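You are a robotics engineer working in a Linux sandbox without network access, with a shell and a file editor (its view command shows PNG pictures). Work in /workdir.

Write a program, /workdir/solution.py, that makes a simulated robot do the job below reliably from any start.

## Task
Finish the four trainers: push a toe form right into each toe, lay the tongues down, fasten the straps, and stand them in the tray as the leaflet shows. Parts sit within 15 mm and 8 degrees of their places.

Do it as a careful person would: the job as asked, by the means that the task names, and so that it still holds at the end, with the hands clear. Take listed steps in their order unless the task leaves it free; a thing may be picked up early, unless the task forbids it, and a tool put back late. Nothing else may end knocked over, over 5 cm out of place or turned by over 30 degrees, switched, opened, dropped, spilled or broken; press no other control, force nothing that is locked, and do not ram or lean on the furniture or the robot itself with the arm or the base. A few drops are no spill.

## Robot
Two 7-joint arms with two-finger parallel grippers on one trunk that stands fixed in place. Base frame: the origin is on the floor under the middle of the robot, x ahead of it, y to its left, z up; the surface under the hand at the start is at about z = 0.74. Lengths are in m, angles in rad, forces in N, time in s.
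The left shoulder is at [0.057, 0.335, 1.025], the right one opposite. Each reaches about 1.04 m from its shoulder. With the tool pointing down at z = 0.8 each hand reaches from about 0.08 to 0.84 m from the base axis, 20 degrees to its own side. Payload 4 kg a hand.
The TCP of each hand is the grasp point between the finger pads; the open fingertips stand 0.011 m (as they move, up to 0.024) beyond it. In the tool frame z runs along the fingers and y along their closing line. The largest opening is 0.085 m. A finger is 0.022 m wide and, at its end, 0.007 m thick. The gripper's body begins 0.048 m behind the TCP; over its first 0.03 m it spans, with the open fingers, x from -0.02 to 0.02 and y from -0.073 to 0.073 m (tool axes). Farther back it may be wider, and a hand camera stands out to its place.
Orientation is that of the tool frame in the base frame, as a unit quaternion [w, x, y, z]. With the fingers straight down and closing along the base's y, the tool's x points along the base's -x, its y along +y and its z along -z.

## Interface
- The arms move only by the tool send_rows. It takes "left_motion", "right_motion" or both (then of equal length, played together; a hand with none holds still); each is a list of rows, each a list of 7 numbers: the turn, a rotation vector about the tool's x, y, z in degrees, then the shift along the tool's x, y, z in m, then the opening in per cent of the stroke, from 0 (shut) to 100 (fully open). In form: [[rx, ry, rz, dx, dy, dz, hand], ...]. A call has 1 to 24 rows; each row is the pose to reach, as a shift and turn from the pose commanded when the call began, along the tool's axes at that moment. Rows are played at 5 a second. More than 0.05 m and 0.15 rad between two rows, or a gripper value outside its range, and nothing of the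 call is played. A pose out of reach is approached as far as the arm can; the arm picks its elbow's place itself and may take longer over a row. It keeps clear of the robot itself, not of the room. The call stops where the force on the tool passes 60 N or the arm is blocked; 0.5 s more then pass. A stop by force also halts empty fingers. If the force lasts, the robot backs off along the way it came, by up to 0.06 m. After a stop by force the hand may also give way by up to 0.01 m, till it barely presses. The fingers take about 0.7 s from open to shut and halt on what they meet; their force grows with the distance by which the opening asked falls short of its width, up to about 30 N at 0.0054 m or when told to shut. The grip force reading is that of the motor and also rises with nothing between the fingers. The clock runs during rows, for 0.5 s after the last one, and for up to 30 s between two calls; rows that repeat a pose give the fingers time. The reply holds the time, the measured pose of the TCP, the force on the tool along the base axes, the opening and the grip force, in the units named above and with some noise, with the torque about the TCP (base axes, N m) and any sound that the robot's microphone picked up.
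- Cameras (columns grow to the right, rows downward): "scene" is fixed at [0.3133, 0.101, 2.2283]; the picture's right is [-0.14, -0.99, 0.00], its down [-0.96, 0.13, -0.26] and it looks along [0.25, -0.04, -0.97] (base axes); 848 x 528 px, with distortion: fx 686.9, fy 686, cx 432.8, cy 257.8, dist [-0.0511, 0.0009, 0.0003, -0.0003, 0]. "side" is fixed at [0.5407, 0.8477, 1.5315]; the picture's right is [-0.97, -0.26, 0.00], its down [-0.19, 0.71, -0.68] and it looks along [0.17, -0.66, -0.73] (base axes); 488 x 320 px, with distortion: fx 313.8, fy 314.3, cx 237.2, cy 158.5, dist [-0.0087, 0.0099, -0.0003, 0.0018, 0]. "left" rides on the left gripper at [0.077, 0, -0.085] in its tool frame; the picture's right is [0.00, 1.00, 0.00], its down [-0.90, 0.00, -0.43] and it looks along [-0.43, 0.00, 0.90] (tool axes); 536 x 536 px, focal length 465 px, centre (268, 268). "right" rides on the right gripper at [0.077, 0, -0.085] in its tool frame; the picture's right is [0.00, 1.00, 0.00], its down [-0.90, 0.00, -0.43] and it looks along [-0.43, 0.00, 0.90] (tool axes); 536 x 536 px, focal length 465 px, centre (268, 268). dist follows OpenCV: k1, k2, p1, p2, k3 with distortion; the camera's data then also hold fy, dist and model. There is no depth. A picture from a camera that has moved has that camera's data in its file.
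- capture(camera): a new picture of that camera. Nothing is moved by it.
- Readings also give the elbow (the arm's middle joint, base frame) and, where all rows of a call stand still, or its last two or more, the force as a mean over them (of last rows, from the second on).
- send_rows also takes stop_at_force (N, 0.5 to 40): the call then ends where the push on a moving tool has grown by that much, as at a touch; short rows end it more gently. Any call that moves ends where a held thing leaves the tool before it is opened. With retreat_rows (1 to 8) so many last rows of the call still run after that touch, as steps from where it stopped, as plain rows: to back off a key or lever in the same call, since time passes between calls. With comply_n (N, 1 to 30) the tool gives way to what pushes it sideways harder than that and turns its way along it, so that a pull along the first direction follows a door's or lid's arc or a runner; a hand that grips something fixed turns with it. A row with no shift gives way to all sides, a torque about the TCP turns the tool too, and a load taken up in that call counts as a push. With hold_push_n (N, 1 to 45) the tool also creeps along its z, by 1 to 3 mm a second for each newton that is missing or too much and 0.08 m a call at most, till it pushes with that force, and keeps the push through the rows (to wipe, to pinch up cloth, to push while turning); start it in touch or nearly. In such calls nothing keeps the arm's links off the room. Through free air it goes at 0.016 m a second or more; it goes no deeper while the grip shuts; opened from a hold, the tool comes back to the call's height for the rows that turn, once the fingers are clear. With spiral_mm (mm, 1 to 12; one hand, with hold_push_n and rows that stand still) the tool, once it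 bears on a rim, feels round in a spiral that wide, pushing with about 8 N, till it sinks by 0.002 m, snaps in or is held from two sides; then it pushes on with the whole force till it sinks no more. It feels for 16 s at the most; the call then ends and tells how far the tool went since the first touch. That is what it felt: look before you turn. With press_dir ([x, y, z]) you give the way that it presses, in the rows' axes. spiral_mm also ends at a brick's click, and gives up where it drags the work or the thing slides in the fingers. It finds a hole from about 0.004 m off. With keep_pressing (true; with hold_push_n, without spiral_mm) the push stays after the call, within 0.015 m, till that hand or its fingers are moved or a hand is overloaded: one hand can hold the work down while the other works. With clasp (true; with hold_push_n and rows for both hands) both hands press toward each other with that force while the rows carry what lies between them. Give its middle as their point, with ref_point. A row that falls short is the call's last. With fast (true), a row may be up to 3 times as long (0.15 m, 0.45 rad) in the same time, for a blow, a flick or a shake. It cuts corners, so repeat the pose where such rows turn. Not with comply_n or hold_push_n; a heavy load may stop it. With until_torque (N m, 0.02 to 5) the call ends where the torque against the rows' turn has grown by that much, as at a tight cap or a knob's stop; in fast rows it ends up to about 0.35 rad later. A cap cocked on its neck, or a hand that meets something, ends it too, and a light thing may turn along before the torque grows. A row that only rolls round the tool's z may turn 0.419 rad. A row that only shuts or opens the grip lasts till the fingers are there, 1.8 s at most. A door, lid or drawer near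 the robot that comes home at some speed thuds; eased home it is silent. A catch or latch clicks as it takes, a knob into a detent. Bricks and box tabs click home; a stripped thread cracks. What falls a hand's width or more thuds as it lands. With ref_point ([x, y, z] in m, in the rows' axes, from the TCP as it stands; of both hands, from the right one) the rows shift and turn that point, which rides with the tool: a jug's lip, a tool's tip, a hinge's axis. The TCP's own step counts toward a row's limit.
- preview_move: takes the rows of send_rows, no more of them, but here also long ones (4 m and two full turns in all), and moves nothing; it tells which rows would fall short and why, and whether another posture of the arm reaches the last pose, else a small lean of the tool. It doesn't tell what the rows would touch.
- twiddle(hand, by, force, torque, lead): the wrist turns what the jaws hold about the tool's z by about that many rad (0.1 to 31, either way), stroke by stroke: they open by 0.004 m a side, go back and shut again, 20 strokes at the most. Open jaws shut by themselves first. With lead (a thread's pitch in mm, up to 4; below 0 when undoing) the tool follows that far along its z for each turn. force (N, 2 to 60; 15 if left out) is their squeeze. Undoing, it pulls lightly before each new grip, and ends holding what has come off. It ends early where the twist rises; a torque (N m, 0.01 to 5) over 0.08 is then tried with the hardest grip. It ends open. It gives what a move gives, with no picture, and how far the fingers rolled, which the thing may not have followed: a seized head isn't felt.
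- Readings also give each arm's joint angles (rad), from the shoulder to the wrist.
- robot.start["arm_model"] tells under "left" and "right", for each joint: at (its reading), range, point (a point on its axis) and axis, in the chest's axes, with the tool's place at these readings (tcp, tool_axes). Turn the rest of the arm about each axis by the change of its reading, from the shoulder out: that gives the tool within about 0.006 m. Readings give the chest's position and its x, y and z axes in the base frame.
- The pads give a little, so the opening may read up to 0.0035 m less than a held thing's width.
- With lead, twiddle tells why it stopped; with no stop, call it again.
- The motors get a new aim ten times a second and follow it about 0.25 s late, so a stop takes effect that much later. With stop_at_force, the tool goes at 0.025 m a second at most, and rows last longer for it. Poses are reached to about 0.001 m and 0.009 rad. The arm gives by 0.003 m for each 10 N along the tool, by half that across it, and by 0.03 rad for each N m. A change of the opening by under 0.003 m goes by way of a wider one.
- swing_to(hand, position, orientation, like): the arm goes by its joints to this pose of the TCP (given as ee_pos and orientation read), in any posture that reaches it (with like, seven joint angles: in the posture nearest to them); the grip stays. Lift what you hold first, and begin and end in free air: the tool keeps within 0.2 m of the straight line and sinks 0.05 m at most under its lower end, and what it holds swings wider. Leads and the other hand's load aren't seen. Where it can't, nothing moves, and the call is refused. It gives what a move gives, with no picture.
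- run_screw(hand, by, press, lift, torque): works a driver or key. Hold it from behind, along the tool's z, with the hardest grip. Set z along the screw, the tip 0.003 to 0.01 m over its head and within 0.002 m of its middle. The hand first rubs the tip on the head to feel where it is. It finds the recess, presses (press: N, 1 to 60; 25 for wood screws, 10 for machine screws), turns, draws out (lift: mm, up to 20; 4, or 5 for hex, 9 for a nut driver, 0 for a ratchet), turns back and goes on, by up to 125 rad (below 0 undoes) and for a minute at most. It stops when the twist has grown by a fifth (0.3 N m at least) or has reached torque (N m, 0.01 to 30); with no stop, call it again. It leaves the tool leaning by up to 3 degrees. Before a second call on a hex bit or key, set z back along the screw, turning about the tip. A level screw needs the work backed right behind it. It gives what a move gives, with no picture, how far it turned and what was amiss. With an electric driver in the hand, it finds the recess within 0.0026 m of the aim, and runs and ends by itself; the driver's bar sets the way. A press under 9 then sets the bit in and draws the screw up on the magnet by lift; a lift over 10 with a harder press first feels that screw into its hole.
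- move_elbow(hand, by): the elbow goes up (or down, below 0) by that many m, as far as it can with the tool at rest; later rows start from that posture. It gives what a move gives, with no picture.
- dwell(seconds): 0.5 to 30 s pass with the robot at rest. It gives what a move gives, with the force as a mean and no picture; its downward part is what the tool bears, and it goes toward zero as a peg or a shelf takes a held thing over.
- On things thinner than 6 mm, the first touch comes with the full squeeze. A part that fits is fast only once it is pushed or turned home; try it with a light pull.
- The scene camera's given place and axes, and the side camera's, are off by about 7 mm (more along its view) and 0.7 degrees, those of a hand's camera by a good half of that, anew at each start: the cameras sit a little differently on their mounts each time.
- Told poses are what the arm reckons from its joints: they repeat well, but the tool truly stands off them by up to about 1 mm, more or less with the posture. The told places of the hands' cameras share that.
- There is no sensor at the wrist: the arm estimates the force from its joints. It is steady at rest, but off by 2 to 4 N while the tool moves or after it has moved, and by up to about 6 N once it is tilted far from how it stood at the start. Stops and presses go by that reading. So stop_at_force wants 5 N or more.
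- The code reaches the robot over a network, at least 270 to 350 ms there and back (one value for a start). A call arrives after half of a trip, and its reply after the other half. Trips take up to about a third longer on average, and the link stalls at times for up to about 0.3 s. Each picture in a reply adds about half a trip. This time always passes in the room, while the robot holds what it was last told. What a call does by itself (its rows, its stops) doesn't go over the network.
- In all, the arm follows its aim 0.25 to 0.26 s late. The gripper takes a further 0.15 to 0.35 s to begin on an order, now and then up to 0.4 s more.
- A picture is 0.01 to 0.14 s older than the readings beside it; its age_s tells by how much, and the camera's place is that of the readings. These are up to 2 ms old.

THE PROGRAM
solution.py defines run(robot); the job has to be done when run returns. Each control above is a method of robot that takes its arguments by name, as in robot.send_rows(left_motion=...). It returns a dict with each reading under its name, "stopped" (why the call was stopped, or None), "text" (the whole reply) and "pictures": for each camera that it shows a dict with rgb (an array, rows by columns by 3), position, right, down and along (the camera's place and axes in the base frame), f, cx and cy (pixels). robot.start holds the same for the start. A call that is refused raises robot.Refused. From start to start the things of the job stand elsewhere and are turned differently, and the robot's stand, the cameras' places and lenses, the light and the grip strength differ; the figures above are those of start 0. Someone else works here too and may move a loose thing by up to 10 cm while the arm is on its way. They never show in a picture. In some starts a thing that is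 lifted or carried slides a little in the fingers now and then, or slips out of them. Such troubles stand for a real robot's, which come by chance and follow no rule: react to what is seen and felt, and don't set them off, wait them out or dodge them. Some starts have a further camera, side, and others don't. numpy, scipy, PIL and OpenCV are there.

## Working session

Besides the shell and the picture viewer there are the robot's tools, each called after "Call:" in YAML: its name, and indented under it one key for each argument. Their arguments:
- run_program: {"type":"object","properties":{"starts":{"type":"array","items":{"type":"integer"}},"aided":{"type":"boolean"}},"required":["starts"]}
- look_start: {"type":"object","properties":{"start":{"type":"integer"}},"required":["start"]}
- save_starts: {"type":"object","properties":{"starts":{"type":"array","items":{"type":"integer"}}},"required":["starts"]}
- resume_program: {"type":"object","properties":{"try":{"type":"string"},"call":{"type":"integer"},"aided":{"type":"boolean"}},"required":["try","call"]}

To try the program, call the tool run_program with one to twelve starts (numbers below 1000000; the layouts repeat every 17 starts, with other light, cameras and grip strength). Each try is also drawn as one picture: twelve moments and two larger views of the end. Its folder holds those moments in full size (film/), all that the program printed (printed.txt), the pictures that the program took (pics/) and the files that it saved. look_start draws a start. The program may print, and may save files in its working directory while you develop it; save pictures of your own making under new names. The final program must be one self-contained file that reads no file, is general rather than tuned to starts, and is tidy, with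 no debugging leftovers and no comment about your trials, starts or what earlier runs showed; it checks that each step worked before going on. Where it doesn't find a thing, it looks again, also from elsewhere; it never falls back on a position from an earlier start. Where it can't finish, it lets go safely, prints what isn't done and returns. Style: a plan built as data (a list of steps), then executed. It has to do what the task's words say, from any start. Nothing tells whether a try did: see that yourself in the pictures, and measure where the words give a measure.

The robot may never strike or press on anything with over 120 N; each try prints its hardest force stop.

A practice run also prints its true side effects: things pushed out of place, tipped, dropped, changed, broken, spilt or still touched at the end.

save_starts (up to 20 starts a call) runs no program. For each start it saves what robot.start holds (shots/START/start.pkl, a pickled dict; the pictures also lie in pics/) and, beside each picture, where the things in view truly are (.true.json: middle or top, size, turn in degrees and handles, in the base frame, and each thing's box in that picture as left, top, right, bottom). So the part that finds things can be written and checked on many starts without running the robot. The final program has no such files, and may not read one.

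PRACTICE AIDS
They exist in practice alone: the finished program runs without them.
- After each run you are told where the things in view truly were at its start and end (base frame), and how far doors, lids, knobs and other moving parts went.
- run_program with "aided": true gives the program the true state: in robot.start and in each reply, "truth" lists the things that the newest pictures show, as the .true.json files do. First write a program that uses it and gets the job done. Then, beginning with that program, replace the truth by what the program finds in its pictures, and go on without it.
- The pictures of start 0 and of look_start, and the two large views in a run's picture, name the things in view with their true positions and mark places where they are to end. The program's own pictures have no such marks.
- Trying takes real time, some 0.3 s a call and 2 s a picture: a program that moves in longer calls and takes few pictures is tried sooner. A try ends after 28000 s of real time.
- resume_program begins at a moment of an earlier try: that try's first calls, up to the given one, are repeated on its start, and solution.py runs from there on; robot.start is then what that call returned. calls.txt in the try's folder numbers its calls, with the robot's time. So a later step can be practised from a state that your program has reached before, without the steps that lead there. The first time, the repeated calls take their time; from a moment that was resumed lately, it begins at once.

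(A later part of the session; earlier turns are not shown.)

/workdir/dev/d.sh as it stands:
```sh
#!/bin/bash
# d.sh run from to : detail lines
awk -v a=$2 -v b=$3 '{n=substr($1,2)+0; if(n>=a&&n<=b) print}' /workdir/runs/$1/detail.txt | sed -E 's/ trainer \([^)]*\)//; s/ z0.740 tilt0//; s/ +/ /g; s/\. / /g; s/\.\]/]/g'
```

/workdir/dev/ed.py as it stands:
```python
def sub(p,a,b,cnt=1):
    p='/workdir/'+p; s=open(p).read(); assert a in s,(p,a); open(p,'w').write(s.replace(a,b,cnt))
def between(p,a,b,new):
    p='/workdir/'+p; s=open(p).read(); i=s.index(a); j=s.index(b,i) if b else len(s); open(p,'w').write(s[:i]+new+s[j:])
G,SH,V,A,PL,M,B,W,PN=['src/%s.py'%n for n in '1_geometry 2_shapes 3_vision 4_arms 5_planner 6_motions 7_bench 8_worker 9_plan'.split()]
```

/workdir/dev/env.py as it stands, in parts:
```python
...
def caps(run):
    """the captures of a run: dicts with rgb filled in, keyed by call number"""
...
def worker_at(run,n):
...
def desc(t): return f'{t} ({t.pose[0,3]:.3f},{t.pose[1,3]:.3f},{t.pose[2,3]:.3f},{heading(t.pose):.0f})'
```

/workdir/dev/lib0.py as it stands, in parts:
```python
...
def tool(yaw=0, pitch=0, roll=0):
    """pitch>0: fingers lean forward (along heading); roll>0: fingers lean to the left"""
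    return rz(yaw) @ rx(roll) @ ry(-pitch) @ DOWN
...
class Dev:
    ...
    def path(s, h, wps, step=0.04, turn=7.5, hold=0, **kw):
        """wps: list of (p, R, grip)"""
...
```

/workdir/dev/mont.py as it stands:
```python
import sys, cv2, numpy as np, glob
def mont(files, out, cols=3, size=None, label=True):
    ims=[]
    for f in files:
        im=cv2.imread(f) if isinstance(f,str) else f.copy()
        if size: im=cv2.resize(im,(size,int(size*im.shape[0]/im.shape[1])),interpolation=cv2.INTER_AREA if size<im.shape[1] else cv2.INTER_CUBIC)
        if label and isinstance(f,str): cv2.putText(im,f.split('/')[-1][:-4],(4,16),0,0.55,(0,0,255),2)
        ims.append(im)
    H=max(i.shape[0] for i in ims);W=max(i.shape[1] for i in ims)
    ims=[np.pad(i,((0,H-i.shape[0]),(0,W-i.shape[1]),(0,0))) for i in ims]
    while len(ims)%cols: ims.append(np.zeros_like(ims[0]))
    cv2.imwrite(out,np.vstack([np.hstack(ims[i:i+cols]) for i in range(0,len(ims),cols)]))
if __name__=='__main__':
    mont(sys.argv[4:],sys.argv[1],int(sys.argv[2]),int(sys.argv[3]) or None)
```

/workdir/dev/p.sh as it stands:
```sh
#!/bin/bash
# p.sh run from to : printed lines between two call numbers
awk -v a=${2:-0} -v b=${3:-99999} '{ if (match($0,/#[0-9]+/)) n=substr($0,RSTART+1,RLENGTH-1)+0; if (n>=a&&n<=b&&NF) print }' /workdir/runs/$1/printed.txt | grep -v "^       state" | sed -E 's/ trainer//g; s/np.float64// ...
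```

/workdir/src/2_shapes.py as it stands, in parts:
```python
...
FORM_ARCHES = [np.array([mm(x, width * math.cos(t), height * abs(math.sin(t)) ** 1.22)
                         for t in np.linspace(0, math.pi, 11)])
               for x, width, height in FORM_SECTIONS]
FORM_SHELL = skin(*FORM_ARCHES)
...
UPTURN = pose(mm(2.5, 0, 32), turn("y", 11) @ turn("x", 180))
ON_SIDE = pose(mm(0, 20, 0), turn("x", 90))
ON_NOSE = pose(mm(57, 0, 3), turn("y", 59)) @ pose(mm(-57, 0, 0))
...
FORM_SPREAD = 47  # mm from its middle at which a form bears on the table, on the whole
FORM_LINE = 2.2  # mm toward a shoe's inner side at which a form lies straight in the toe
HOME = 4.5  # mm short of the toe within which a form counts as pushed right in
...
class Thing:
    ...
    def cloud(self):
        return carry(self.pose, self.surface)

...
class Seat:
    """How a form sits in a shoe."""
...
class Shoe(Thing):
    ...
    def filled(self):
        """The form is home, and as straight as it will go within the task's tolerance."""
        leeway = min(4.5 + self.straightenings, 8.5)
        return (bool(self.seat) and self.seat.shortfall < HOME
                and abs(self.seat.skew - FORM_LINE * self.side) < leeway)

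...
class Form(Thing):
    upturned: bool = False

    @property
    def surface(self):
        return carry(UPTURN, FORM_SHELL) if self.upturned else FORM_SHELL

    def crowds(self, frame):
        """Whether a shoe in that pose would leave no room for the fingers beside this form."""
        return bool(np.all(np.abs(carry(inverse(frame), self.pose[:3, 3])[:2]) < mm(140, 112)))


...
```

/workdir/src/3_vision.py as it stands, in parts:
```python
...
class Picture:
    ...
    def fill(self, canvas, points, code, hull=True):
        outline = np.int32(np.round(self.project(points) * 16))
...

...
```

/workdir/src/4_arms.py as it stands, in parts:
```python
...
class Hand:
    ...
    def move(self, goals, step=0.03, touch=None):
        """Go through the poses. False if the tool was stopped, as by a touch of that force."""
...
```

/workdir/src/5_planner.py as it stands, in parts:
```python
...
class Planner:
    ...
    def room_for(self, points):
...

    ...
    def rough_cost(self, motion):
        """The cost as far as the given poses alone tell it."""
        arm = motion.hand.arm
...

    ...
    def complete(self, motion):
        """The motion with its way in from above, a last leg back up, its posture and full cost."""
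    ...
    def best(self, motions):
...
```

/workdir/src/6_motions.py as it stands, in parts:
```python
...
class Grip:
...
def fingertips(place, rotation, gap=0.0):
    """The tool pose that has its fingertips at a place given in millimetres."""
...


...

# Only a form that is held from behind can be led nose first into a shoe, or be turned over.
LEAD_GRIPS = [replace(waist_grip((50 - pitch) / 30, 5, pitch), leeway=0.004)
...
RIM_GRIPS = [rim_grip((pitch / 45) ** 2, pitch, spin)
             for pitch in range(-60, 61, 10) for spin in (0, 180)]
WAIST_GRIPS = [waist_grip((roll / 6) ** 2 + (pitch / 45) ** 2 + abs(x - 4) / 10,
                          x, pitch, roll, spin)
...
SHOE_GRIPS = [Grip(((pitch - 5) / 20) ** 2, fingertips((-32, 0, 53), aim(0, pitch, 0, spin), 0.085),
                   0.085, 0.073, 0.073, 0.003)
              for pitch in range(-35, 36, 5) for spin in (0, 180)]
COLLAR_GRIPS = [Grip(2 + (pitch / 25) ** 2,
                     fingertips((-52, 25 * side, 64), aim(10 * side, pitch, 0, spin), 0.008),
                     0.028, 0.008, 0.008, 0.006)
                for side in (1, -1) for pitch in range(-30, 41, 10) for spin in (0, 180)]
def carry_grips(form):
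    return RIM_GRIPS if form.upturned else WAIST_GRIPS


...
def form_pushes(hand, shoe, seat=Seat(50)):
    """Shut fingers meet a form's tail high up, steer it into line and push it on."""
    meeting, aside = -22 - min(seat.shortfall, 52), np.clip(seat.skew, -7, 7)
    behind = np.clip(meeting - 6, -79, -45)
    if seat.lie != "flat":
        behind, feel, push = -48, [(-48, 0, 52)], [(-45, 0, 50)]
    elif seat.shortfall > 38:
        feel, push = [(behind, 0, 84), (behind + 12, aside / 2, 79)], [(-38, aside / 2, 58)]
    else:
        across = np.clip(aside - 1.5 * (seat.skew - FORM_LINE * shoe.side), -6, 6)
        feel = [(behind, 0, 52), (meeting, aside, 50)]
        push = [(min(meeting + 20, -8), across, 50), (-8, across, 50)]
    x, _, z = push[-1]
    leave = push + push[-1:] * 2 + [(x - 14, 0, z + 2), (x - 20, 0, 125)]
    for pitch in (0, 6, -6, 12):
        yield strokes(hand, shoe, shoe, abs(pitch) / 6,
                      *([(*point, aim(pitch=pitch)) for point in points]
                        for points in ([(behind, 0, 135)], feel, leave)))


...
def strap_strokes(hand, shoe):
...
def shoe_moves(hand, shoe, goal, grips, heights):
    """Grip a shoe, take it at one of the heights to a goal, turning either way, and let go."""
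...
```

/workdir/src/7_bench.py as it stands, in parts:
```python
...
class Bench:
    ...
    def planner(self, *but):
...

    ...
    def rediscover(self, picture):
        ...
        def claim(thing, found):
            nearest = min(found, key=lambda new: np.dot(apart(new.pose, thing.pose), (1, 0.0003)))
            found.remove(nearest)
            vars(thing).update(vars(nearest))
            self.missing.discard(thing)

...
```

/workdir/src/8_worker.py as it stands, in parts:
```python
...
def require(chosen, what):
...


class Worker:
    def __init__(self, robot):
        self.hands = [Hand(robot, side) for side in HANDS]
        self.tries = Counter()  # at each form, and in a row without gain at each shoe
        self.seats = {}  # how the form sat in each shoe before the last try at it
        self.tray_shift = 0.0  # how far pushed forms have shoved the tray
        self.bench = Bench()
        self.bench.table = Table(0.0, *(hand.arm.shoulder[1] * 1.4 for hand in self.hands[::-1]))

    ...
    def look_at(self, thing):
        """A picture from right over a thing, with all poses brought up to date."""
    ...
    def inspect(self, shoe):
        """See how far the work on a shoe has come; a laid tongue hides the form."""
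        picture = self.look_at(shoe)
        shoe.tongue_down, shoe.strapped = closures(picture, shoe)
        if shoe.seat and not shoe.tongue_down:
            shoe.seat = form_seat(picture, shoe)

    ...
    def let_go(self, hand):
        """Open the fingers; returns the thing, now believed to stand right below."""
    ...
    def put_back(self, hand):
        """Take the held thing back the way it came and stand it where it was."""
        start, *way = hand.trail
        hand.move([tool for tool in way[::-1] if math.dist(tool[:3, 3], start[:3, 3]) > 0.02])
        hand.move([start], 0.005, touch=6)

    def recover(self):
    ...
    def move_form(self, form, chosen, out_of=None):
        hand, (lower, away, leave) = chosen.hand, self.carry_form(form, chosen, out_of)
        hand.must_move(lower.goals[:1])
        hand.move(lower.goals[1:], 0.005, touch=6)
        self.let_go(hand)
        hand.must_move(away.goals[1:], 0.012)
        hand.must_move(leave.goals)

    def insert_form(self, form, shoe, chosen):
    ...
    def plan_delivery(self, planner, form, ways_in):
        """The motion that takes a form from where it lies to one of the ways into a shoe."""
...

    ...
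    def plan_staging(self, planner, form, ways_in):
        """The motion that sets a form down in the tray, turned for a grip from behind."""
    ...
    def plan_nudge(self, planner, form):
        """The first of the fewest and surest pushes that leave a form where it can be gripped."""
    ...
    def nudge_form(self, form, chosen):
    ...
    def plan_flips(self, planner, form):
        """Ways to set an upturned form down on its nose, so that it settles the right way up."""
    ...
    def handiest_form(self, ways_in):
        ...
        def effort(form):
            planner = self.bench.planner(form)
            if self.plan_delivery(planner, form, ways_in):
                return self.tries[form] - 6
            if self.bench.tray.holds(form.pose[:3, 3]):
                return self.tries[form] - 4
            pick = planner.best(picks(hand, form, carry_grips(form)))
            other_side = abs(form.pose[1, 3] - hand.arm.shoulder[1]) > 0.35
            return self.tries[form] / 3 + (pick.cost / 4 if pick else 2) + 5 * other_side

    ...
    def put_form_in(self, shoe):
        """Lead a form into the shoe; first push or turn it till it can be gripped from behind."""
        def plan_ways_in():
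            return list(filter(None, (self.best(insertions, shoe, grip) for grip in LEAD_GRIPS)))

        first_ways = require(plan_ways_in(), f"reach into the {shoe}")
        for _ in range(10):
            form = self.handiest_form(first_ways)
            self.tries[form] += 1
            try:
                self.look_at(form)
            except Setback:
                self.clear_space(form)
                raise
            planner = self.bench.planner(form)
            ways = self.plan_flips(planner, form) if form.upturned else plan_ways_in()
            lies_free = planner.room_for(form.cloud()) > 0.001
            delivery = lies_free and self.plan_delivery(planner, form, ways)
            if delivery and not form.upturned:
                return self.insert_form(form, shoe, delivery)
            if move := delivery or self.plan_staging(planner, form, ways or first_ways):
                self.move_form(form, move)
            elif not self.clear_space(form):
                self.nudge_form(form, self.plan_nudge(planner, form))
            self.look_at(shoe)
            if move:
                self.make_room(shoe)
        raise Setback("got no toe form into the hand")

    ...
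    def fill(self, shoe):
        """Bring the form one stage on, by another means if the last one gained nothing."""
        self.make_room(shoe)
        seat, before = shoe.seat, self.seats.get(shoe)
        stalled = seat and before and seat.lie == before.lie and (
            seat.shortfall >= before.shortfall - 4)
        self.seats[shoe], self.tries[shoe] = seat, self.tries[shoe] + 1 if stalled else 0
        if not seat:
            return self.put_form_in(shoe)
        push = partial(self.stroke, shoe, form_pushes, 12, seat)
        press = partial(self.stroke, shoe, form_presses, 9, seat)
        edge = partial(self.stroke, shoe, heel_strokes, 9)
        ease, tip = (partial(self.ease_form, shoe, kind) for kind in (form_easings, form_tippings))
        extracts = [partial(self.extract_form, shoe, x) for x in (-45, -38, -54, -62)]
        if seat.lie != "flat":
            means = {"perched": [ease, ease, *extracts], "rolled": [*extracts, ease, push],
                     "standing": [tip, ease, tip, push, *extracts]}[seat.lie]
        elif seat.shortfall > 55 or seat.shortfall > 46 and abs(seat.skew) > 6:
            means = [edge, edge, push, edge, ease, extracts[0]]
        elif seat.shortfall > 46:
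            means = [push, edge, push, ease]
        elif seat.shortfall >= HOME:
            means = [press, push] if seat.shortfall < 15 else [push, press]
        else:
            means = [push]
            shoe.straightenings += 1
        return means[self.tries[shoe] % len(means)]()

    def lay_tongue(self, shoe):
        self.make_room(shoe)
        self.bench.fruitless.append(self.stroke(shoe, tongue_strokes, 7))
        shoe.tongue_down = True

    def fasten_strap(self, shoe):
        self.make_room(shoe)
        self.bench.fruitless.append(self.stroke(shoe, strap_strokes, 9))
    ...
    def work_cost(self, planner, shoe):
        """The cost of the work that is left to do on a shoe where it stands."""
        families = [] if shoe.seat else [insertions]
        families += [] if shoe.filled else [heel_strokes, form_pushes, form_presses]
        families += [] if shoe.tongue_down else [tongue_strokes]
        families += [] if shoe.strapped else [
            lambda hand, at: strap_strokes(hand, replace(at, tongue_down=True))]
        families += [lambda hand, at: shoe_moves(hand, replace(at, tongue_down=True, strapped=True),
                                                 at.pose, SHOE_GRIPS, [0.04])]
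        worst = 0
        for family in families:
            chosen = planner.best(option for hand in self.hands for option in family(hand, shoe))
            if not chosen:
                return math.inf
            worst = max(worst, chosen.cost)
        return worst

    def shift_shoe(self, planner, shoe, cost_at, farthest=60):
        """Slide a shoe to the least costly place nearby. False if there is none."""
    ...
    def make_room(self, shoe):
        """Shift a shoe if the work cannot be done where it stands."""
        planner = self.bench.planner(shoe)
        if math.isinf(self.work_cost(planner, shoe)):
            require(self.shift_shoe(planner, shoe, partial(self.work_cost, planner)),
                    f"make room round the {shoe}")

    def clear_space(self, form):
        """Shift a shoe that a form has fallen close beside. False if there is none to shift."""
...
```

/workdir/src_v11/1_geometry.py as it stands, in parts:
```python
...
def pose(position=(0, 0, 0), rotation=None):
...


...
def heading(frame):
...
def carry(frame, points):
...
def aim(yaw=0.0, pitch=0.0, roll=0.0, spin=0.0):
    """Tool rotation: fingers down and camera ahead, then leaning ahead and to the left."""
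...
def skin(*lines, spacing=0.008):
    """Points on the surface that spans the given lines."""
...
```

```bash
cd /workdir && dev/p.sh 038_start134 100 170 | cut -c1-230; dev/p.sh 038_start134 278 312 | cut -c1-230
```

```text
 #101 saw blue right (0.642,0.496,-2) err(0.7,0.8,0.2) T/S [60.0, 86.0]
#101 t270 put_form_in blue right
 #103 saw form (0.965,0.516,-160) err(0.1,0.3,-0.3)
#103 t276 move_form form [left cost 22.2 at [0.956 0.513 0.829] yaw 20 tilt 40 roll -0]
 #110 TRUE MOVE toe form1 [0.848 0.422 0.76 ] -> [0.846 0.433 0.76 ] yaw 99.0 tilt 0
 #110 send_rows stopped in row 13 (left hand): the held thing left the tool; the commanded pose is now the measured one [0.1, -3.9, -2.4]
 INHAND #110 t296 carry_form:1865 l [0.856 0.304 0.869] g45.1 F[0.1, -3.9, -2.4] inhand [-37. -78. -93.] dtilt 136 dyaw 155
toe form in the blue right: the left hand was stopped on its way
#110 t296 recover
 INHAND #111 t298 recover:1843 l [0.856 0.308 0.869] g45.1 F[0.6, -1.1, -0.6] inhand [-35. -73. -93.] dtilt 136 dyaw 155
#113 t302 search form
 #118 saw blue right (0.642,0.495,-2) err(0.6,0.1,-0.2) T/S [60.0, 86.0]
#118 t311 put_form_in blue right
 #120 saw form (0.846,0.432,-170) err(0.2,-0.9,0.9)
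#120 t315 move_form form [left cost 14.8 at [0.845 0.432 0.83 ] yaw 10 tilt 20 roll -0]
 #126 TRUE MOVE toe form0 [0.868 0.393 0.754] -> [0.869 0.393 0.763] yaw -81.0 tilt 169
 INHAND #127 t342 carry_form:1865 l [0.677 0.141 0.82 ] g45.6 F[0.1, 1.0, 0.3] inhand [316. -9. -49.] dtilt 169 dyaw -38
 INHAND #128 t344 carry_form:1865 l [0.583 0.13 0.81 ] g45.6 F[0.2, 1.0, 0.9] inhand [372. 109. -38.] dtilt 169 dyaw -10
toe form in the blue right: the left hand has no proper hold
#128 t344 recover
#131 t350 search form
 #144 saw blue right (0.642,0.496,-2) err(0.7,0.6,-0.3) T/S [60.0, 86.0]
#144 t380 put_form_in blue right
 #146 saw form (0.847,0.440,-167) err(1.2,-0.9,-0.2)
#146 t384 move_form form [left cost 17.9 at [0.843 0.437 0.828] yaw 10 tilt 30 roll -4]
 INHAND #153 t409 carry_form:1865 l [0.68 0.146 0.819] g45.6 F[-2.1, -0.8, 0.6] inhand [301. -8. -51.] dtilt 169 dyaw -58
 INHAND #154 t411 carry_form:1865 l [0.586 0.133 0.808] g45.6 F[-2.4, -0.5, 0.3] inhand [359. 105. -37.] dtilt 169 dyaw -29
toe form in the blue right: the left hand has no proper hold
#154 t411 recover
#157 t417 search form
 #170 saw blue right (0.642,0.496,-2) err(0.7,0.6,0.0) T/S [60.0, 86.0]
#170 t448 put_form_in blue right
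 #278 saw blue right (0.642,0.495,-2) err(0.7,0.1,-0.1) T/S [60.0, 86.0]
#278 t734 put_form_in blue right
 #280 saw form (0.585,0.122,21) err(-0.9,0.0,-0.5) z0.745 tilt0
#280 t741 move_form form [left cost 8.2 at [0.596 0.126 0.834] yaw 21 tilt 10 roll 0]
 INHAND #287 t763 carry_form:1865 l [0.702 0.123 0.809] g45.1 F[0.3, -1.9, 0.8] inhand [-105. -7. -25.] dtilt -0 dyaw 25
toe form in the blue right: the left hand has no proper hold
#287 t763 recover
#290 t769 search form
 #295 saw blue right (0.642,0.496,-2) err(0.7,0.6,0.2) T/S [60.0, 86.0]
#295 t780 put_form_in blue right
 #297 saw form (0.585,0.120,22) err(-1.0,-0.7,-0.1) z0.745 tilt0
#297 t787 move_form form [left cost 8.4 at [0.592 0.123 0.835] yaw 22 tilt 20 roll 0]
 INHAND #304 t808 carry_form:1865 l [0.699 0.123 0.81 ] g44.9 F[0.4, -0.4, 0.1] inhand [-105. -10. -25.] dtilt -0 dyaw 25
toe form in the blue right: the left hand has no proper hold
#304 t808 recover
#307 t814 search form
 #312 saw blue right (0.642,0.496,-2) err(0.7,0.6,0.2) T/S [60.0, 86.0]
#312 t825 put_form_in blue right
```

```bash
cd /workdir && dev/d.sh 038_start134 121 131 | cut -c1-170; dev/d.sh 038_start134 281 290 | cut -c1-170;  dev/d.sh 038_start134 298 306 | cut -c1-170; dev/p.sh 038_start134 170 278 | grep -v -E "recover|put_form_in|saw blue" | cut -c1-170
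```

```text
#121 t324 begin:1711 l [0.784 0.431 0.97 ] g64.3 F[0.8, -0.7, -1.1]
#122 t328 travel:1691 l [0.834 0.43 0.976] g64.3 F[-1.3, 0.7, -1.0]
#123 t330 carry_form:1855 l [0.845 0.432 0.829] g64.3 F[-0.7, -1.7, -1.0]
#125 t334 carry_form:1859 l [0.846 0.432 0.778] g64.3 F[0.8, -1.5, 0.8]
#126 t336 carry_form:1861 l [0.847 0.432 0.785] g49.2 F[-0.9, -1.8, 3.5]
#127 t342 carry_form:1865 l [0.677 0.141 0.82 ] g45.6 F[0.1, 1.0, 0.3] inhand [316 -9 -49] dtilt 169 dyaw -38
#128 t344 carry_form:1865 l [0.583 0.13 0.81 ] g45.6 F[0.2, 1.0, 0.9] inhand [372 109 -38] dtilt 169 dyaw -10
#129 t345 recover:1843 l [0.583 0.13 0.81 ] g45.6 F[0.0, 1.0, 0.9] inhand [372 108 -38] dtilt 169 dyaw -10
#130 t347 let_go:1823 l [0.583 0.13 0.81 ] g64.3 F[0.9, 0.4, 0.4]
#131 t350 rise:1686 l [0.584 0.13 0.976] g64.3 F[0.4, 0.8, -1.2]
#281 t749 begin:1711 l [0.522 0.123 0.97 ] g64.0 F[0.6, -2.2, -0.1]
#282 t752 travel:1691 l [0.595 0.126 0.975] g64.0 F[0.8, 0.1, -1.4]
#283 t754 carry_form:1855 l [0.596 0.126 0.834] g64.0 F[-0.1, 0.3, 0.9]
#285 t758 carry_form:1859 l [0.596 0.126 0.78 ] g64.0 F[-0.1, -1.5, -0.7]
#286 t760 carry_form:1861 l [0.597 0.124 0.785] g48.8 F[1.0, -3.3, 5.5]
#287 t763 carry_form:1865 l [0.702 0.123 0.809] g45.1 F[0.3, -1.9, 0.8] inhand [-105 -7 -25] dtilt -0 dyaw 25
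#288 t764 recover:1843 l [0.702 0.123 0.809] g45.1 F[-0.8, -1.8, 0.1] inhand [-105 -7 -25] dtilt -0 dyaw 25
#289 t766 let_go:1823 l [0.702 0.123 0.809] g64.0 F[-0.4, -1.3, 0.6]
#290 t769 rise:1686 l [0.702 0.123 0.974] g64.0 F[1.1, -0.5, 0.4]
#298 t794 begin:1711 l [0.524 0.122 0.97 ] g64.0 F[2.2, -2.7, 0.4]
#299 t797 travel:1691 l [0.592 0.123 0.976] g64.0 F[0.0, -1.1, -0.5]
#300 t799 carry_form:1855 l [0.592 0.123 0.835] g64.0 F[2.5, -1.7, 1.4]
#302 t803 carry_form:1859 l [0.591 0.123 0.779] g64.0 F[1.0, 1.2, -1.4]
#303 t805 carry_form:1861 l [0.593 0.121 0.785] g49.6 F[1.2, -0.7, 8.6]
#304 t808 carry_form:1865 l [0.699 0.123 0.81 ] g44.9 F[0.4, -0.4, 0.1] inhand [-105 -10 -25] dtilt -0 dyaw 25
#305 t809 recover:1843 l [0.698 0.123 0.81 ] g44.9 F[-0.2, 0.5, 0.2] inhand [-105 -10 -25] dtilt -0 dyaw 25
#306 t811 let_go:1823 l [0.698 0.123 0.81 ] g64.8 F[-0.6, -0.2, 0.0]
 #172 saw form (0.846,0.442,-165) err(0.5,0.1,0.6)
#172 t452 nudge_form form -> (0.853,0.413,-165)[left cost 0.2 at [0.828 0.485 0.82 ] yaw 8 tilt 14 roll 0]
 #179 TRUE MOVE toe form0 [0.855 0.385 0.751] -> [0.862 0.365 0.751] yaw -76.0 tilt 169
 #179 TRUE MOVE toe form1 [0.845 0.442 0.76 ] -> [0.853 0.413 0.76 ] yaw 102.0 tilt 0
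#186 t487 search form
 #190 saw form (0.854,0.413,-168) err(0.7,-0.2,0.4)
#190 t494 move_form form [left cost 15.8 at [0.853 0.413 0.83 ] yaw 12 tilt 20 roll -0]
 INHAND #199 t524 move_form:1872 l [0.583 0.13 0.797] g45.1 F[-0.5, 1.3, -3.2] inhand [ -4. 3. -12.] dtilt -0 dyaw -1
 #200 send_rows stopped in row 3 (left hand): TOUCH [-1.1, 1.1, 2.8]
 INHAND #200 t526 move_form:1873 l [0.584 0.13 0.789] g45.6 F[-1.1, 1.1, 2.8] inhand [-5. -1. -4.] dtilt -0 dyaw -1
 #208 saw form (0.578,0.127,28) err(-0.5,0.9,1.8) z0.745 tilt0
#208 t545 nudge_form form -> (0.575,0.144,10)[left cost 0.9 at [0.549 0.071 0.839] yaw -21 tilt 14 roll 0]
 #215 TRUE MOVE toe form0 [0.561 0.176 0.768] -> [0.561 0.183 0.766] yaw 123.0 tilt 158
 #215 TRUE MOVE toe form1 [0.579 0.126 0.765] -> [0.579 0.141 0.765] yaw -83.0 tilt 0
 #220 saw tray (0.634,0.073,177) err(-1.5,-1.6,0.4)
#220 t574 search form
 #226 saw form (0.578,0.141,7) err(-0.8,0.5,-0.3) z0.745 tilt0
#226 t590 move_form form [left cost 9.9 at [0.569 0.14 0.834] yaw 7 tilt 10 roll 0]
 INHAND #233 t613 carry_form:1865 l [0.627 0.123 0.809] g44.9 F[-0.7, -1.0, 0.0] inhand [-53. 26. -25.] dtilt -0 dyaw -2
toe form in the blue right: the left hand has no proper hold
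#236 t619 search form
 #243 saw form (0.562,0.193,17) err(-1.6,2.5,170.9) z0.717 tilt151
#243 t638 nudge_form form -> (0.571,0.164,17)[left cost 0.2 at [0.542 0.243 0.825] yaw -15 tilt 14 roll 0]
 #250 TRUE MOVE toe form0 [0.564 0.19 0.764] -> [0.573 0.171 0.765] yaw 119.0 tilt 170
 #250 TRUE MOVE toe form1 [0.579 0.14 0.765] -> [0.586 0.125 0.765] yaw -73.0 tilt 0
 #255 saw tray (0.634,0.074,177) err(-0.9,-0.9,0.3)
#259 t683 search form
 #263 saw form (0.586,0.123,17) err(-1.3,0.1,-0.3) z0.745 tilt0
#263 t692 move_form form [left cost 9.1 at [0.583 0.122 0.834] yaw 17 tilt 10 roll 0]
 INHAND #270 t715 carry_form:1865 l [0.574 0.025 0.809] g44.9 F[-0.9, -1.3, 0.2] inhand [ 4. 97. -25.] dtilt -0 dyaw 24
toe form in the blue right: the left hand has no proper hold
#273 t722 search form
```

```bash
cd /workdir && cat dev/show.py; ls runs/038_start134/cap_* | sed 's/.*cap_//; s/.pkl//' | tr '\n' ' ' | cut -c1-420; python3 dev/show.py 4 400 038_start134:120,124,146,190,208,280,284,297
```

```text
import sys; sys.path.insert(0,'/workdir/dev')
from env import *
# show.py cols size run:n,n,n run:n ...
ims=[]
for a in sys.argv[3:]:
    run,ns=a.split(':'); C=caps(run)
    for n in ns.split(','):
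        im=cv2.imread(C[int(n)]['png']); cv2.putText(im,f'{run[4:]} #{n}',(5,20),0,0.7,(0,0,255),2); ims.append(cv2.resize(im,(int(sys.argv[2]),)*2,interpolation=cv2.INTER_AREA))
c=int(sys.argv[1]); ims+=[np.zeros_like(ims[0])]*(-len(ims)%c)
cv2.imwrite('/workdir/v/show.png',np.vstack([np.hstack(ims[i:i+c]) for i in range(0,len(ims),c)]))
005 007 009 011 013 016 018 020 022 024 026 028 031 041 043 047 051 068 072 078 082 088 091 093 097 101 103 107 116 118 120 124 134 136 138 140 142 144 146 150 160 162 164 166 168 170 172 177 184 186 188 190 194 206 208 213 220 222 224 226 230 239 241 243 248 255 257 259 261 263 267 276 278 280 284 293 295 297 301 310 312 314 318 327 329 331 336 345 348 350 354 363 365 367 371 380 382 384 388 397 399 401 405 414 416 
```

View /workdir/v/show.png

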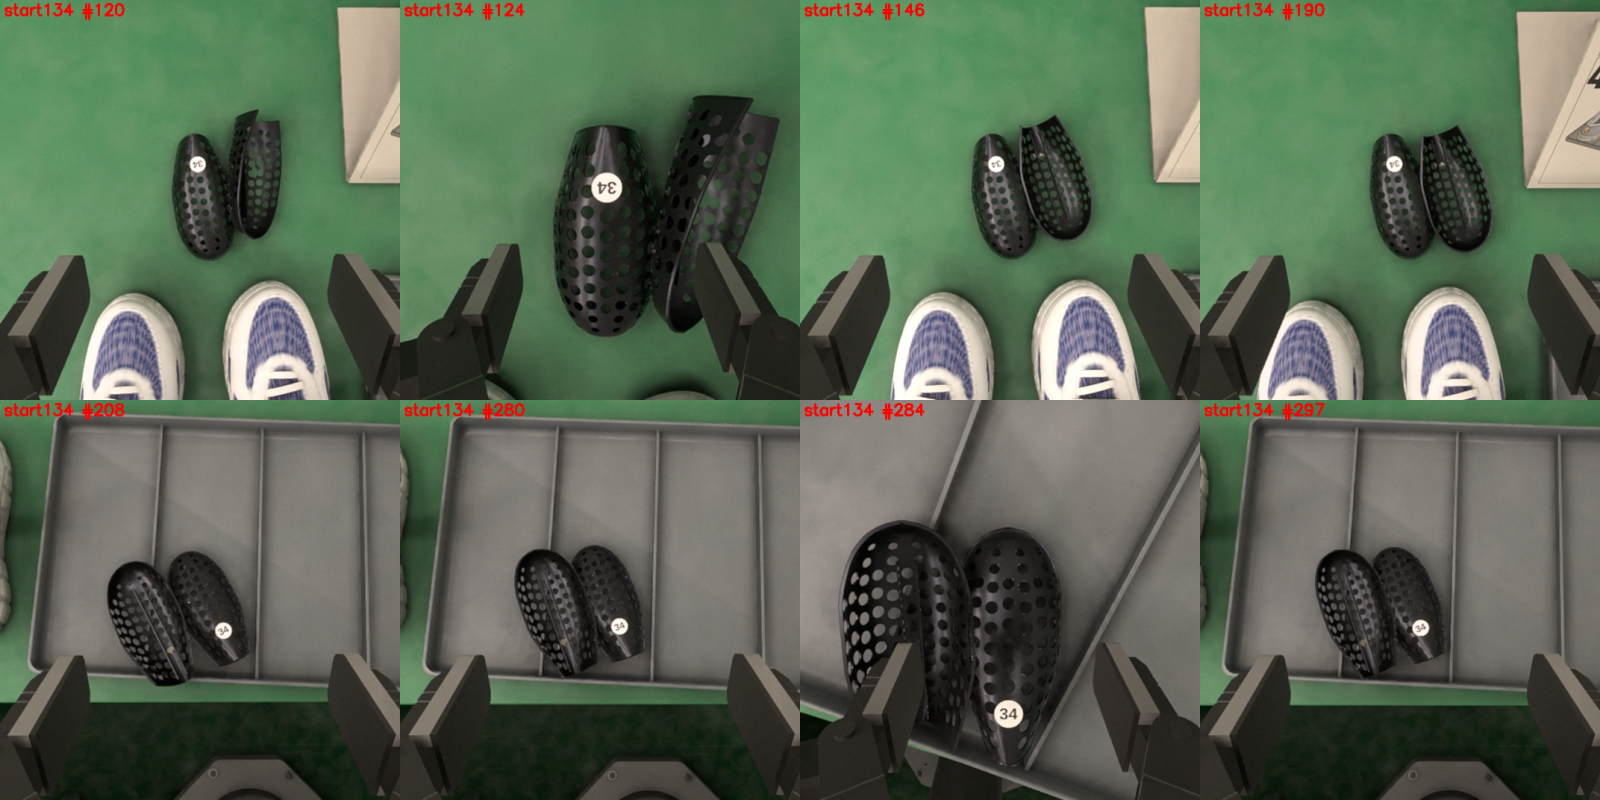

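```bash
cd /workdir/dev && cat > /tmp/b.py <<'EOF'
from env import *
C=caps('038_start134')
for n in (116,118,120,124,144,146,150,172,177,190,194,206,208,213,226,230,243,248,263,267,280,284,297,301,318,336):
    d=C[n]; print(n,d['tag'][:40].ljust(40),[f"({v['pose'][0,3]:.3f},{v['pose'][1,3]:.3f},{heading(v['pose']):.0f}{'U' if v['upturned'] else ''})" for k,v in d['things'] if k=='Form' and v['pose'][1,3]>-0.1])
EOF
PYTHONPATH=. python3 /tmp/b.py
cat > /tmp/c.py <<'EOF'
from env import *
for run,n,name in (('038_start100',586,'green right trainer'),('038_start121',475,'blue right trainer')):
    W,B,d=worker_at(run,n)
    for s in B.shoes: s.seat=Seat(0,1.6*s.side); print(desc(s),s.tongue_down,s.strapped)
    s=[s for s in B.shoes if str(s)==name][0]; P=B.planner(s)
    print('strap',W.best(strap_strokes,s) is not None)
    for h in W.hands:
        ms=list(strap_strokes(h,s)); print(h.side,[round(P.rough_cost(m),1) for m in ms],[round(P.complete(m).cost,1) for m in ms if math.isfinite(P.rough_cost(m))])
    for st in (False,True):
      for G in (SHOE_GRIPS,COLLAR_GRIPS):
        print('grip strapped',st,bool(P.best(o for h in W.hands for o in shoe_moves(h,replace(s,strapped=st),s.pose,G,[0.04 if G is SHOE_GRIPS else 0]))))
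EOF
PYTHONPATH=. python3 /tmp/c.py
```

```text
Traceback (most recent call last):
  File "/tmp/b.py", line 1, in <module>
    from env import *
  File "/workdir/dev/env.py", line 4, in <module>
    exec(compile(''.join(open(f).read() for f in sorted(glob.glob('/workdir/src/*.py'))),'solution','exec'))
    ~~~~^^^^^^^^^^^^^^^^^^^^^^^^^^^^^^^^^^^^^^^^^^^^^^^^^^^^^^^^^^^^^^^^^^^^^^^^^^^^^^^^^^^^^^^^^^^^^^^^^^^^
  File "solution", line 18, in <module>
    def layout(s):
    ^^^^^^^^^^
ModuleNotFoundError: No module named 'cv2'
Traceback (most recent call last):
  File "/tmp/c.py", line 1, in <module>
    from env import *
  File "/workdir/dev/env.py", line 4, in <module>
    exec(compile(''.join(open(f).read() for f in sorted(glob.glob('/workdir/src/*.py'))),'solution','exec'))
    ~~~~^^^^^^^^^^^^^^^^^^^^^^^^^^^^^^^^^^^^^^^^^^^^^^^^^^^^^^^^^^^^^^^^^^^^^^^^^^^^^^^^^^^^^^^^^^^^^^^^^^^^
  File "solution", line 18, in <module>
    def layout(s):
    ^^^^^^^^^^
ModuleNotFoundError: No module named 'cv2'
```

```bash
cd /workdir/dev && cp /tmp/b.py q1.py && cp /tmp/c.py q2.py && python3 q1.py; python3 q2.py
```

```text
116 search<look_at<inspect<carry_out         ['(0.915,0.379,173)', '(0.849,0.422,180)']
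118 look_at<inspect<carry_out                ['(0.870,0.383,-1U)', '(0.846,0.431,-169)']
120 look_at<put_form_in<fill<carry_out       ['(0.870,0.383,-1U)', '(0.846,0.431,-169)']
124 glance<carry_form<move_form<put_form_in< ['(0.868,0.389,-8U)', '(0.846,0.432,-170)']
144 look_at<inspect<carry_out                ['(0.865,0.395,-164U)', '(0.846,0.439,-166)']
146 look_at<put_form_in<fill<carry_out       ['(0.865,0.395,-164U)', '(0.846,0.439,-166)']
150 glance<carry_form<move_form<put_form_in< ['(0.865,0.395,-164U)', '(0.847,0.440,-167)']
172 look_at<put_form_in<fill<carry_out       ['(0.851,0.387,173U)', '(0.845,0.440,-164)']
177 glance<nudge_form<put_form_in<fill<carry ['(0.851,0.387,173U)', '(0.846,0.442,-165)']
190 look_at<put_form_in<fill<carry_out       ['(0.859,0.366,-166U)', '(0.853,0.411,-165)']
194 glance<carry_form<move_form<put_form_in< ['(0.859,0.366,-166U)', '(0.854,0.413,-168)']
206 look_at<put_form_in<fill<carry_out       ['(0.859,0.366,-166U)', '(0.583,0.129,27)']
208 look_at<put_form_in<fill<carry_out       ['(0.859,0.366,-166U)', '(0.583,0.129,27)']
213 glance<nudge_form<put_form_in<fill<carry ['(0.859,0.366,-166U)', '(0.578,0.127,28)', '(0.562,0.178,25U)']
226 look_at<put_form_in<fill<carry_out       ['(0.575,0.144,10)', '(0.562,0.178,25U)']
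230 glance<carry_form<move_form<put_form_in< ['(0.578,0.141,7)', '(0.560,0.185,27U)']
243 look_at<put_form_in<fill<carry_out       ['(0.563,0.191,19U)', '(0.578,0.141,12)']
248 glance<nudge_form<put_form_in<fill<carry ['(0.562,0.193,17U)', '(0.578,0.141,11)']
263 look_at<put_form_in<fill<carry_out       ['(0.573,0.168,26U)', '(0.586,0.124,19)']
267 glance<carry_form<move_form<put_form_in< ['(0.573,0.168,26U)', '(0.586,0.123,17)']
280 look_at<put_form_in<fill<carry_out       ['(0.572,0.166,24U)', '(0.584,0.123,25)']
284 glance<carry_form<move_form<put_form_in< ['(0.572,0.166,24U)', '(0.585,0.122,21)']
297 look_at<put_form_in<fill<carry_out       ['(0.573,0.164,21U)', '(0.585,0.122,24)']
301 glance<carry_form<move_form<put_form_in< ['(0.573,0.164,21U)', '(0.585,0.120,22)']
318 glance<carry_form<move_form<put_form_in< ['(0.573,0.163,20U)', '(0.585,0.119,22)']
336 glance<carry_form<move_form<put_form_in< ['(0.572,0.161,20U)', '(0.584,0.116,20)']
blue right trainer (0.658,0.497,0.740,-6) True True
blue left trainer (0.666,0.371,0.740,6) True True
green right trainer (0.629,-0.183,0.740,-8) True False
green left trainer (0.736,-0.367,0.740,2) True True
strap True
left [inf, inf, inf, inf, inf, inf, inf, inf, inf, inf, np.float64(1.0), np.float64(1.4), inf, inf, np.float64(1.4), np.float64(2.0), np.float64(2.4), np.float64(3.5), inf, np.float64(2.4)] [np.float64(1.1), np.float64(1.4), np.float64(1.4), np.float64(2.1), np.float64(2.4), np.float64(inf), np.float64(2.4)]
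right [np.float64(0.0), np.float64(0.4), np.float64(1.5), np.float64(2.9), np.float64(0.4), np.float64(1.0), np.float64(1.4), np.float64(2.5), np.float64(3.9), inf, np.float64(1.0), np.float64(1.4), np.float64(2.5), np.float64(4.0), np.float64(1.4), np.float64(2.0), np.float64(2.4), np.float64(3.5), np.float64(5.0), np.float64(2.4)] [np.float64(0.1), np.float64(0.4), np.float64(1.5), np.float64(2.9), np.float64(0.4), np.float64(1.1), np.float64(1.4), np.float64(2.5), np.float64(3.9), np.float64(1.1), np.float64(1.4), np.float64(2.5), np.float64(4.0), np.float64(1.4), np.float64(2.1), np.float64(2.4), np.float64(3.5), np.float64(5.0), np.float64(2.4)]
grip strapped False True
grip strapped False True
grip strapped True True
grip strapped True True
blue left trainer (0.674,0.388,0.740,3) True False
blue right trainer (0.672,0.538,0.740,-23) True False
green left trainer (0.669,-0.356,0.740,22) True True
green right trainer (0.663,-0.212,0.740,-9) True False
strap True
left [inf, np.float64(0.5), np.float64(1.5), np.float64(3.0), inf, inf, inf, np.float64(2.5), np.float64(4.0), inf, np.float64(1.1), np.float64(1.5), np.float64(2.6), np.float64(4.0), inf, np.float64(2.1), np.float64(2.5), np.float64(3.6), np.float64(5.1), inf] [np.float64(0.5), np.float64(1.6), np.float64(3.0), np.float64(2.6), np.float64(4.1), np.float64(1.1), np.float64(1.5), np.float64(2.6), np.float64(4.1), np.float64(2.2), np.float64(2.5), np.float64(3.6), np.float64(5.1)]
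right [inf, inf, inf, inf, inf, inf, inf, inf, inf, inf, inf, inf, inf, inf, inf, inf, inf, inf, inf, inf] []
grip strapped False True
grip strapped False True
grip strapped True True
grip strapped True True
```

```bash
cd /workdir/dev && cat > /tmp/e.py <<'EOF'
import sys; sys.path.insert(0,'/workdir/dev')
from ed import *
sub(SH,'FORM_LINE = 2.2','FORM_LINE = 1.5')
sub(SH,'leeway = min(4.5 + self.straightenings, 8.5)','leeway = min(4.5 + 0.8 * self.straightenings, 9.3)')
sub(M,'aside - 1.5 * (seat.skew','aside - 1.4 * (seat.skew')
sub(SH,'''ON_SIDE = pose(''','''UPTURNED_BULK = carry(UPTURN, np.vstack([FORM_SHELL, skin(*(arch[::10] for arch in FORM_ARCHES))]))
ON_SIDE = pose(''')
sub(SH,'''    upturned: bool = False
''','''    upturned: bool = False
    tries: int = 0  # since it was last carried as planned
''')
sub(SH,'return carry(UPTURN, FORM_SHELL) if self.upturned','return UPTURNED_BULK if self.upturned')
sub(M,'''# Only a form that is held from behind''','''def wall_grip(cost, side, pitch, spin):
    """Where one side of an upturned form is hemmed in, the other is pinched."""
    place = -12, 24 * side, 14 + 11 * abs(math.sin(math.radians(pitch)))
    return Grip(cost, fingertips(place, aim(8 * side, pitch, 0, spin)), 0.026, 0.004, 0.004)


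# Only a form that is held from behind''')
sub(M,'''WAIST_GRIPS =''','''WALL_GRIPS = [wall_grip(2 + (pitch / 45) ** 2, side, pitch, spin)
              for side in (1, -1) for pitch in range(-30, 31, 15) for spin in (0, 180)]
WAIST_GRIPS =''')
sub(M,'return RIM_GRIPS if form.upturned','return RIM_GRIPS + WALL_GRIPS if form.upturned')
sub(B,'''            vars(thing).update(vars(nearest))
''','''            thing.pose = nearest.pose
            if isinstance(thing, Form):
                thing.upturned = nearest.upturned
''')
sub(W,'''        self.tries = Counter()  # at each form, and in a row without gain at each shoe
''','''        self.stalls = Counter()  # tries in a row that did not bring the form on in each shoe
''')
sub(W,'self.seats[shoe], self.tries[shoe] = seat, self.tries[shoe] + 1','self.seats[shoe], self.stalls[shoe] = seat, self.stalls[shoe] + 1')
sub(W,'means[self.tries[shoe] %','means[self.stalls[shoe] %')
sub(W,'self.tries[form]','form.tries',9)
sub(W,'''        hand.move(lower.goals[1:], 0.005, touch=6)
        self.let_go(hand)
''','''        hand.move(lower.goals[1:], 0.005, touch=6)
        self.let_go(hand).tries = 0
''')
sub(W,'''        hand.move([tool for tool in way[::-1] if math.dist(tool[:3, 3], start[:3, 3]) > 0.02])
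        hand.move([start], 0.005, touch=6)
''','''        back = [tool for tool in way[::-1] if math.dist(tool[:3, 3], start[:3, 3]) > 0.02]
        if hand.move(back, 0.005, touch=14):
            hand.move([start], 0.005, touch=6)
''')
sub(W,'families += [] if shoe.filled else [heel_strokes, form_pushes, form_presses]','''if not (shoe.filled or shoe.tongue_down):
            families += [heel_strokes, form_pushes, form_presses]''')
sub(W,'''            require(self.shift_shoe(planner, shoe, partial(self.work_cost, planner)),
                    f"make room round the {shoe}")
''','''            self.shift_shoe(planner, shoe, partial(self.work_cost, planner))
''')
sub(W,'''    def lay_tongue(self, shoe):
        self.make_room(shoe)
''','''    def lay_tongue(self, shoe):
        """Lay the tongue down, unless the form has come loose from the toe meanwhile."""
        if not shoe.seat or shoe.seat.shortfall > 2 * HOME:
            self.fill(shoe)
            return
        self.make_room(shoe)
''')
between(W,'            ways = self.plan_flips(planner, form) if','            self.look_at(shoe)\n            if move:','''            ways = self.plan_flips(planner, form) if form.upturned else plan_ways_in()
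            lies_free = planner.room_for(form.cloud()) > 0.001
            delivery = lies_free and self.plan_delivery(planner, form, ways)
            if delivery and not form.upturned:
                return self.insert_form(form, shoe, delivery)
            if move := delivery or self.plan_staging(planner, form, ways or first_ways):
                self.move_form(form, move)
            elif not self.clear_space(form):
                self.nudge_form(form, self.plan_nudge(planner, form))
''')
EOF
python3 /tmp/e.py; cat x7.py; cat build.sh; cat x5.py | head -40
```

```text
# ================= experiment: recoveries of the real program after deliberate releases and skews =================
import random as _rd
def _run(spy):
    W = Worker(spy); B = W.bench; W.survey(); rng = _rd.Random(int(1e6 * B.tray.pose[0, 3])); budget = [3]
    must = Hand.must_move
    def must_move(hand, goals, step=0.03, touch=None):
        if step == 0.041 and isinstance(hand.load, Form) and budget[0] and not hand.load.upturned and hand.grip.width != 0.03:
            F = goals[-1] @ hand.load.pose
            if rng.random() < (0.7 if F[2, 2] < 0.8 else 0.15):
                budget[0] -= 1; path = subdivided(hand.asked_pose, goals, step)
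                k = rng.randrange(max(4, int(0.15 * len(path))), len(path) - 1); hand.move(path[:k - 3], step); part = (path + [path[-1]] * 3)[k - 3:k + 3]
                rows = [np.r_[Rotation.from_matrix(c[:3, :3]).as_rotvec(degrees=True), c[:3, 3], 53 if i < 1 else 70].tolist() for i, c in enumerate(inverse(hand.asked_pose) @ np.array(part))]
                hand.read(spy.send_rows(**{hand.side + '_motion': rows})); hand.asked_pose = hand.pose
                hand.read(spy.send_rows(**{hand.side + '_motion': [[0] * 6 + [70]] * 4})); hand.asked_pose = hand.pose
                print('INJECTED', k, len(path), [(t['centre'], t['tilt']) for t in spy.truth if t['name'] == 'toe form' and math.dist(t['centre'][:2], hand.pose[:2, 3]) < 0.2])
                raise Setback('released on purpose')
        return must(hand, goals, step, touch)
    Hand.must_move = must_move
    for n, step in enumerate(make_plan(W)[:4]):
        if not carry_out(W, step): print('not done', step.words)
#!/bin/bash
# build.sh [log] : concatenates src/ into solution.py, with the development logging if asked
cd /workdir; cat src/*.py > solution.py; for x in "$@"; do cat dev/$x.py >> solution.py; done; python3 -c "import ast;ast.parse(open('solution.py').read())" && wc -l solution.py

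import random as _rd
def experiment(spy):
    W = truth_worker(spy); B = W.bench; rng = _rd.Random(int(1e6 * B.tray.pose[0, 3]) + int(1e4 * spy.start['left_ee_pos'][0]))
    def look(thing):
        if isinstance(thing, Form): t = spy.form_near(thing.pose[:3, 3])
        else: t = spy.named(str(thing))[0]
        thing.pose = level(*t['centre'][:2], t['yaw'] + 90, max(0.74, t['foot_top_z'][0]))
    W.look_at = look; W.glance = lambda hand, thing: None
    def dip(f):
        c = abs(math.cos(math.radians(f['tilt']))); h = 1000 * (f['foot_top_z'][1] - f['foot_top_z'][0]) - 40 * c; r = math.sqrt(max(1 - c * c, 1e-6))
        return math.degrees(math.asin(r * math.sin(math.atan2(115, 59) - math.acos(min(1, h / 129.3 / r)))))
    def drop(form, shoe, chosen):
        hand = chosen.hand; W.carry_form(form, chosen); T0 = shoe.pose
        def say(what): print(f'  #{spy.n} {what:7s}', spy.state(str(shoe), T0, hand), 'dip %.0f' % dip(spy.form_near(shoe.pose[:3, 3] + (0, 0, 0.08))))
        hand.move([shifted(hand.asked_pose, rng.uniform(-0.008, 0.004), rng.uniform(-0.006, 0.006), rng.uniform(-0.02, 0.01))]); hand.load = None; hand.set_gap(0.06); hand.move([hand.asked_pose] * 4); W.rise(hand)
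        for k in range(3):
            say('dropped'); f = spy.form_near(shoe.pose[:3, 3] + (0, 0, 0.08)); look(shoe)
            if f['tilt'] < 25 or math.dist(f['centre'][:2], shoe.pose[:2, 3]) > 0.06: break
            x, z, pitch, ask = rng.choice([(-55, 89, 0, 0.026), (-55, 89, 0, 0.012), (-51, 91, 20, 0.012), (-46, 95, 40, 0.012)]); print('PINCH', x, z, pitch, ask)
            def fam(h, s):
                at = lambda x, z: s.pose @ fingertips((x, 0, z), aim(pitch=pitch), 0.03)
                yield motion(0, h, [Leg([at(x - 10, z + 50), at(x, z)], 0.075, s), Leg([at(x - 20, z + 30), at(x - 35, z + 110)], 0.03, s)])
            m = W.best(fam, shoe)
            if not m: print('no way'); break
            hand, (down, up, _) = W.begin(m, 'x'); hand.move(down[:1]); hand.move(down[1:], 0.005, touch=8); say('down')
            hand.set_gap(ask); say('pinched'); hand.move(up, 0.008); say('lifted')
            if spy.form_near(hand.pose[:3, 3])['centre'][2] > 0.86: hand.move([shifted(hand.asked_pose, z=-0.02)])
            hand.set_gap(0.07); hand.move([hand.asked_pose] * 4); W.rise(hand)
    W.insert_form = drop
    for shoe in sorted(B.shoes, key=lambda s: -abs(s.pose[1, 3] - 0.1)):
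        print('==', shoe)
        try: W.put_form_in(shoe)
        except Setback as e: print('SETBACK', e); W.recover(); B.missing.clear(); refresh(W, spy)
```

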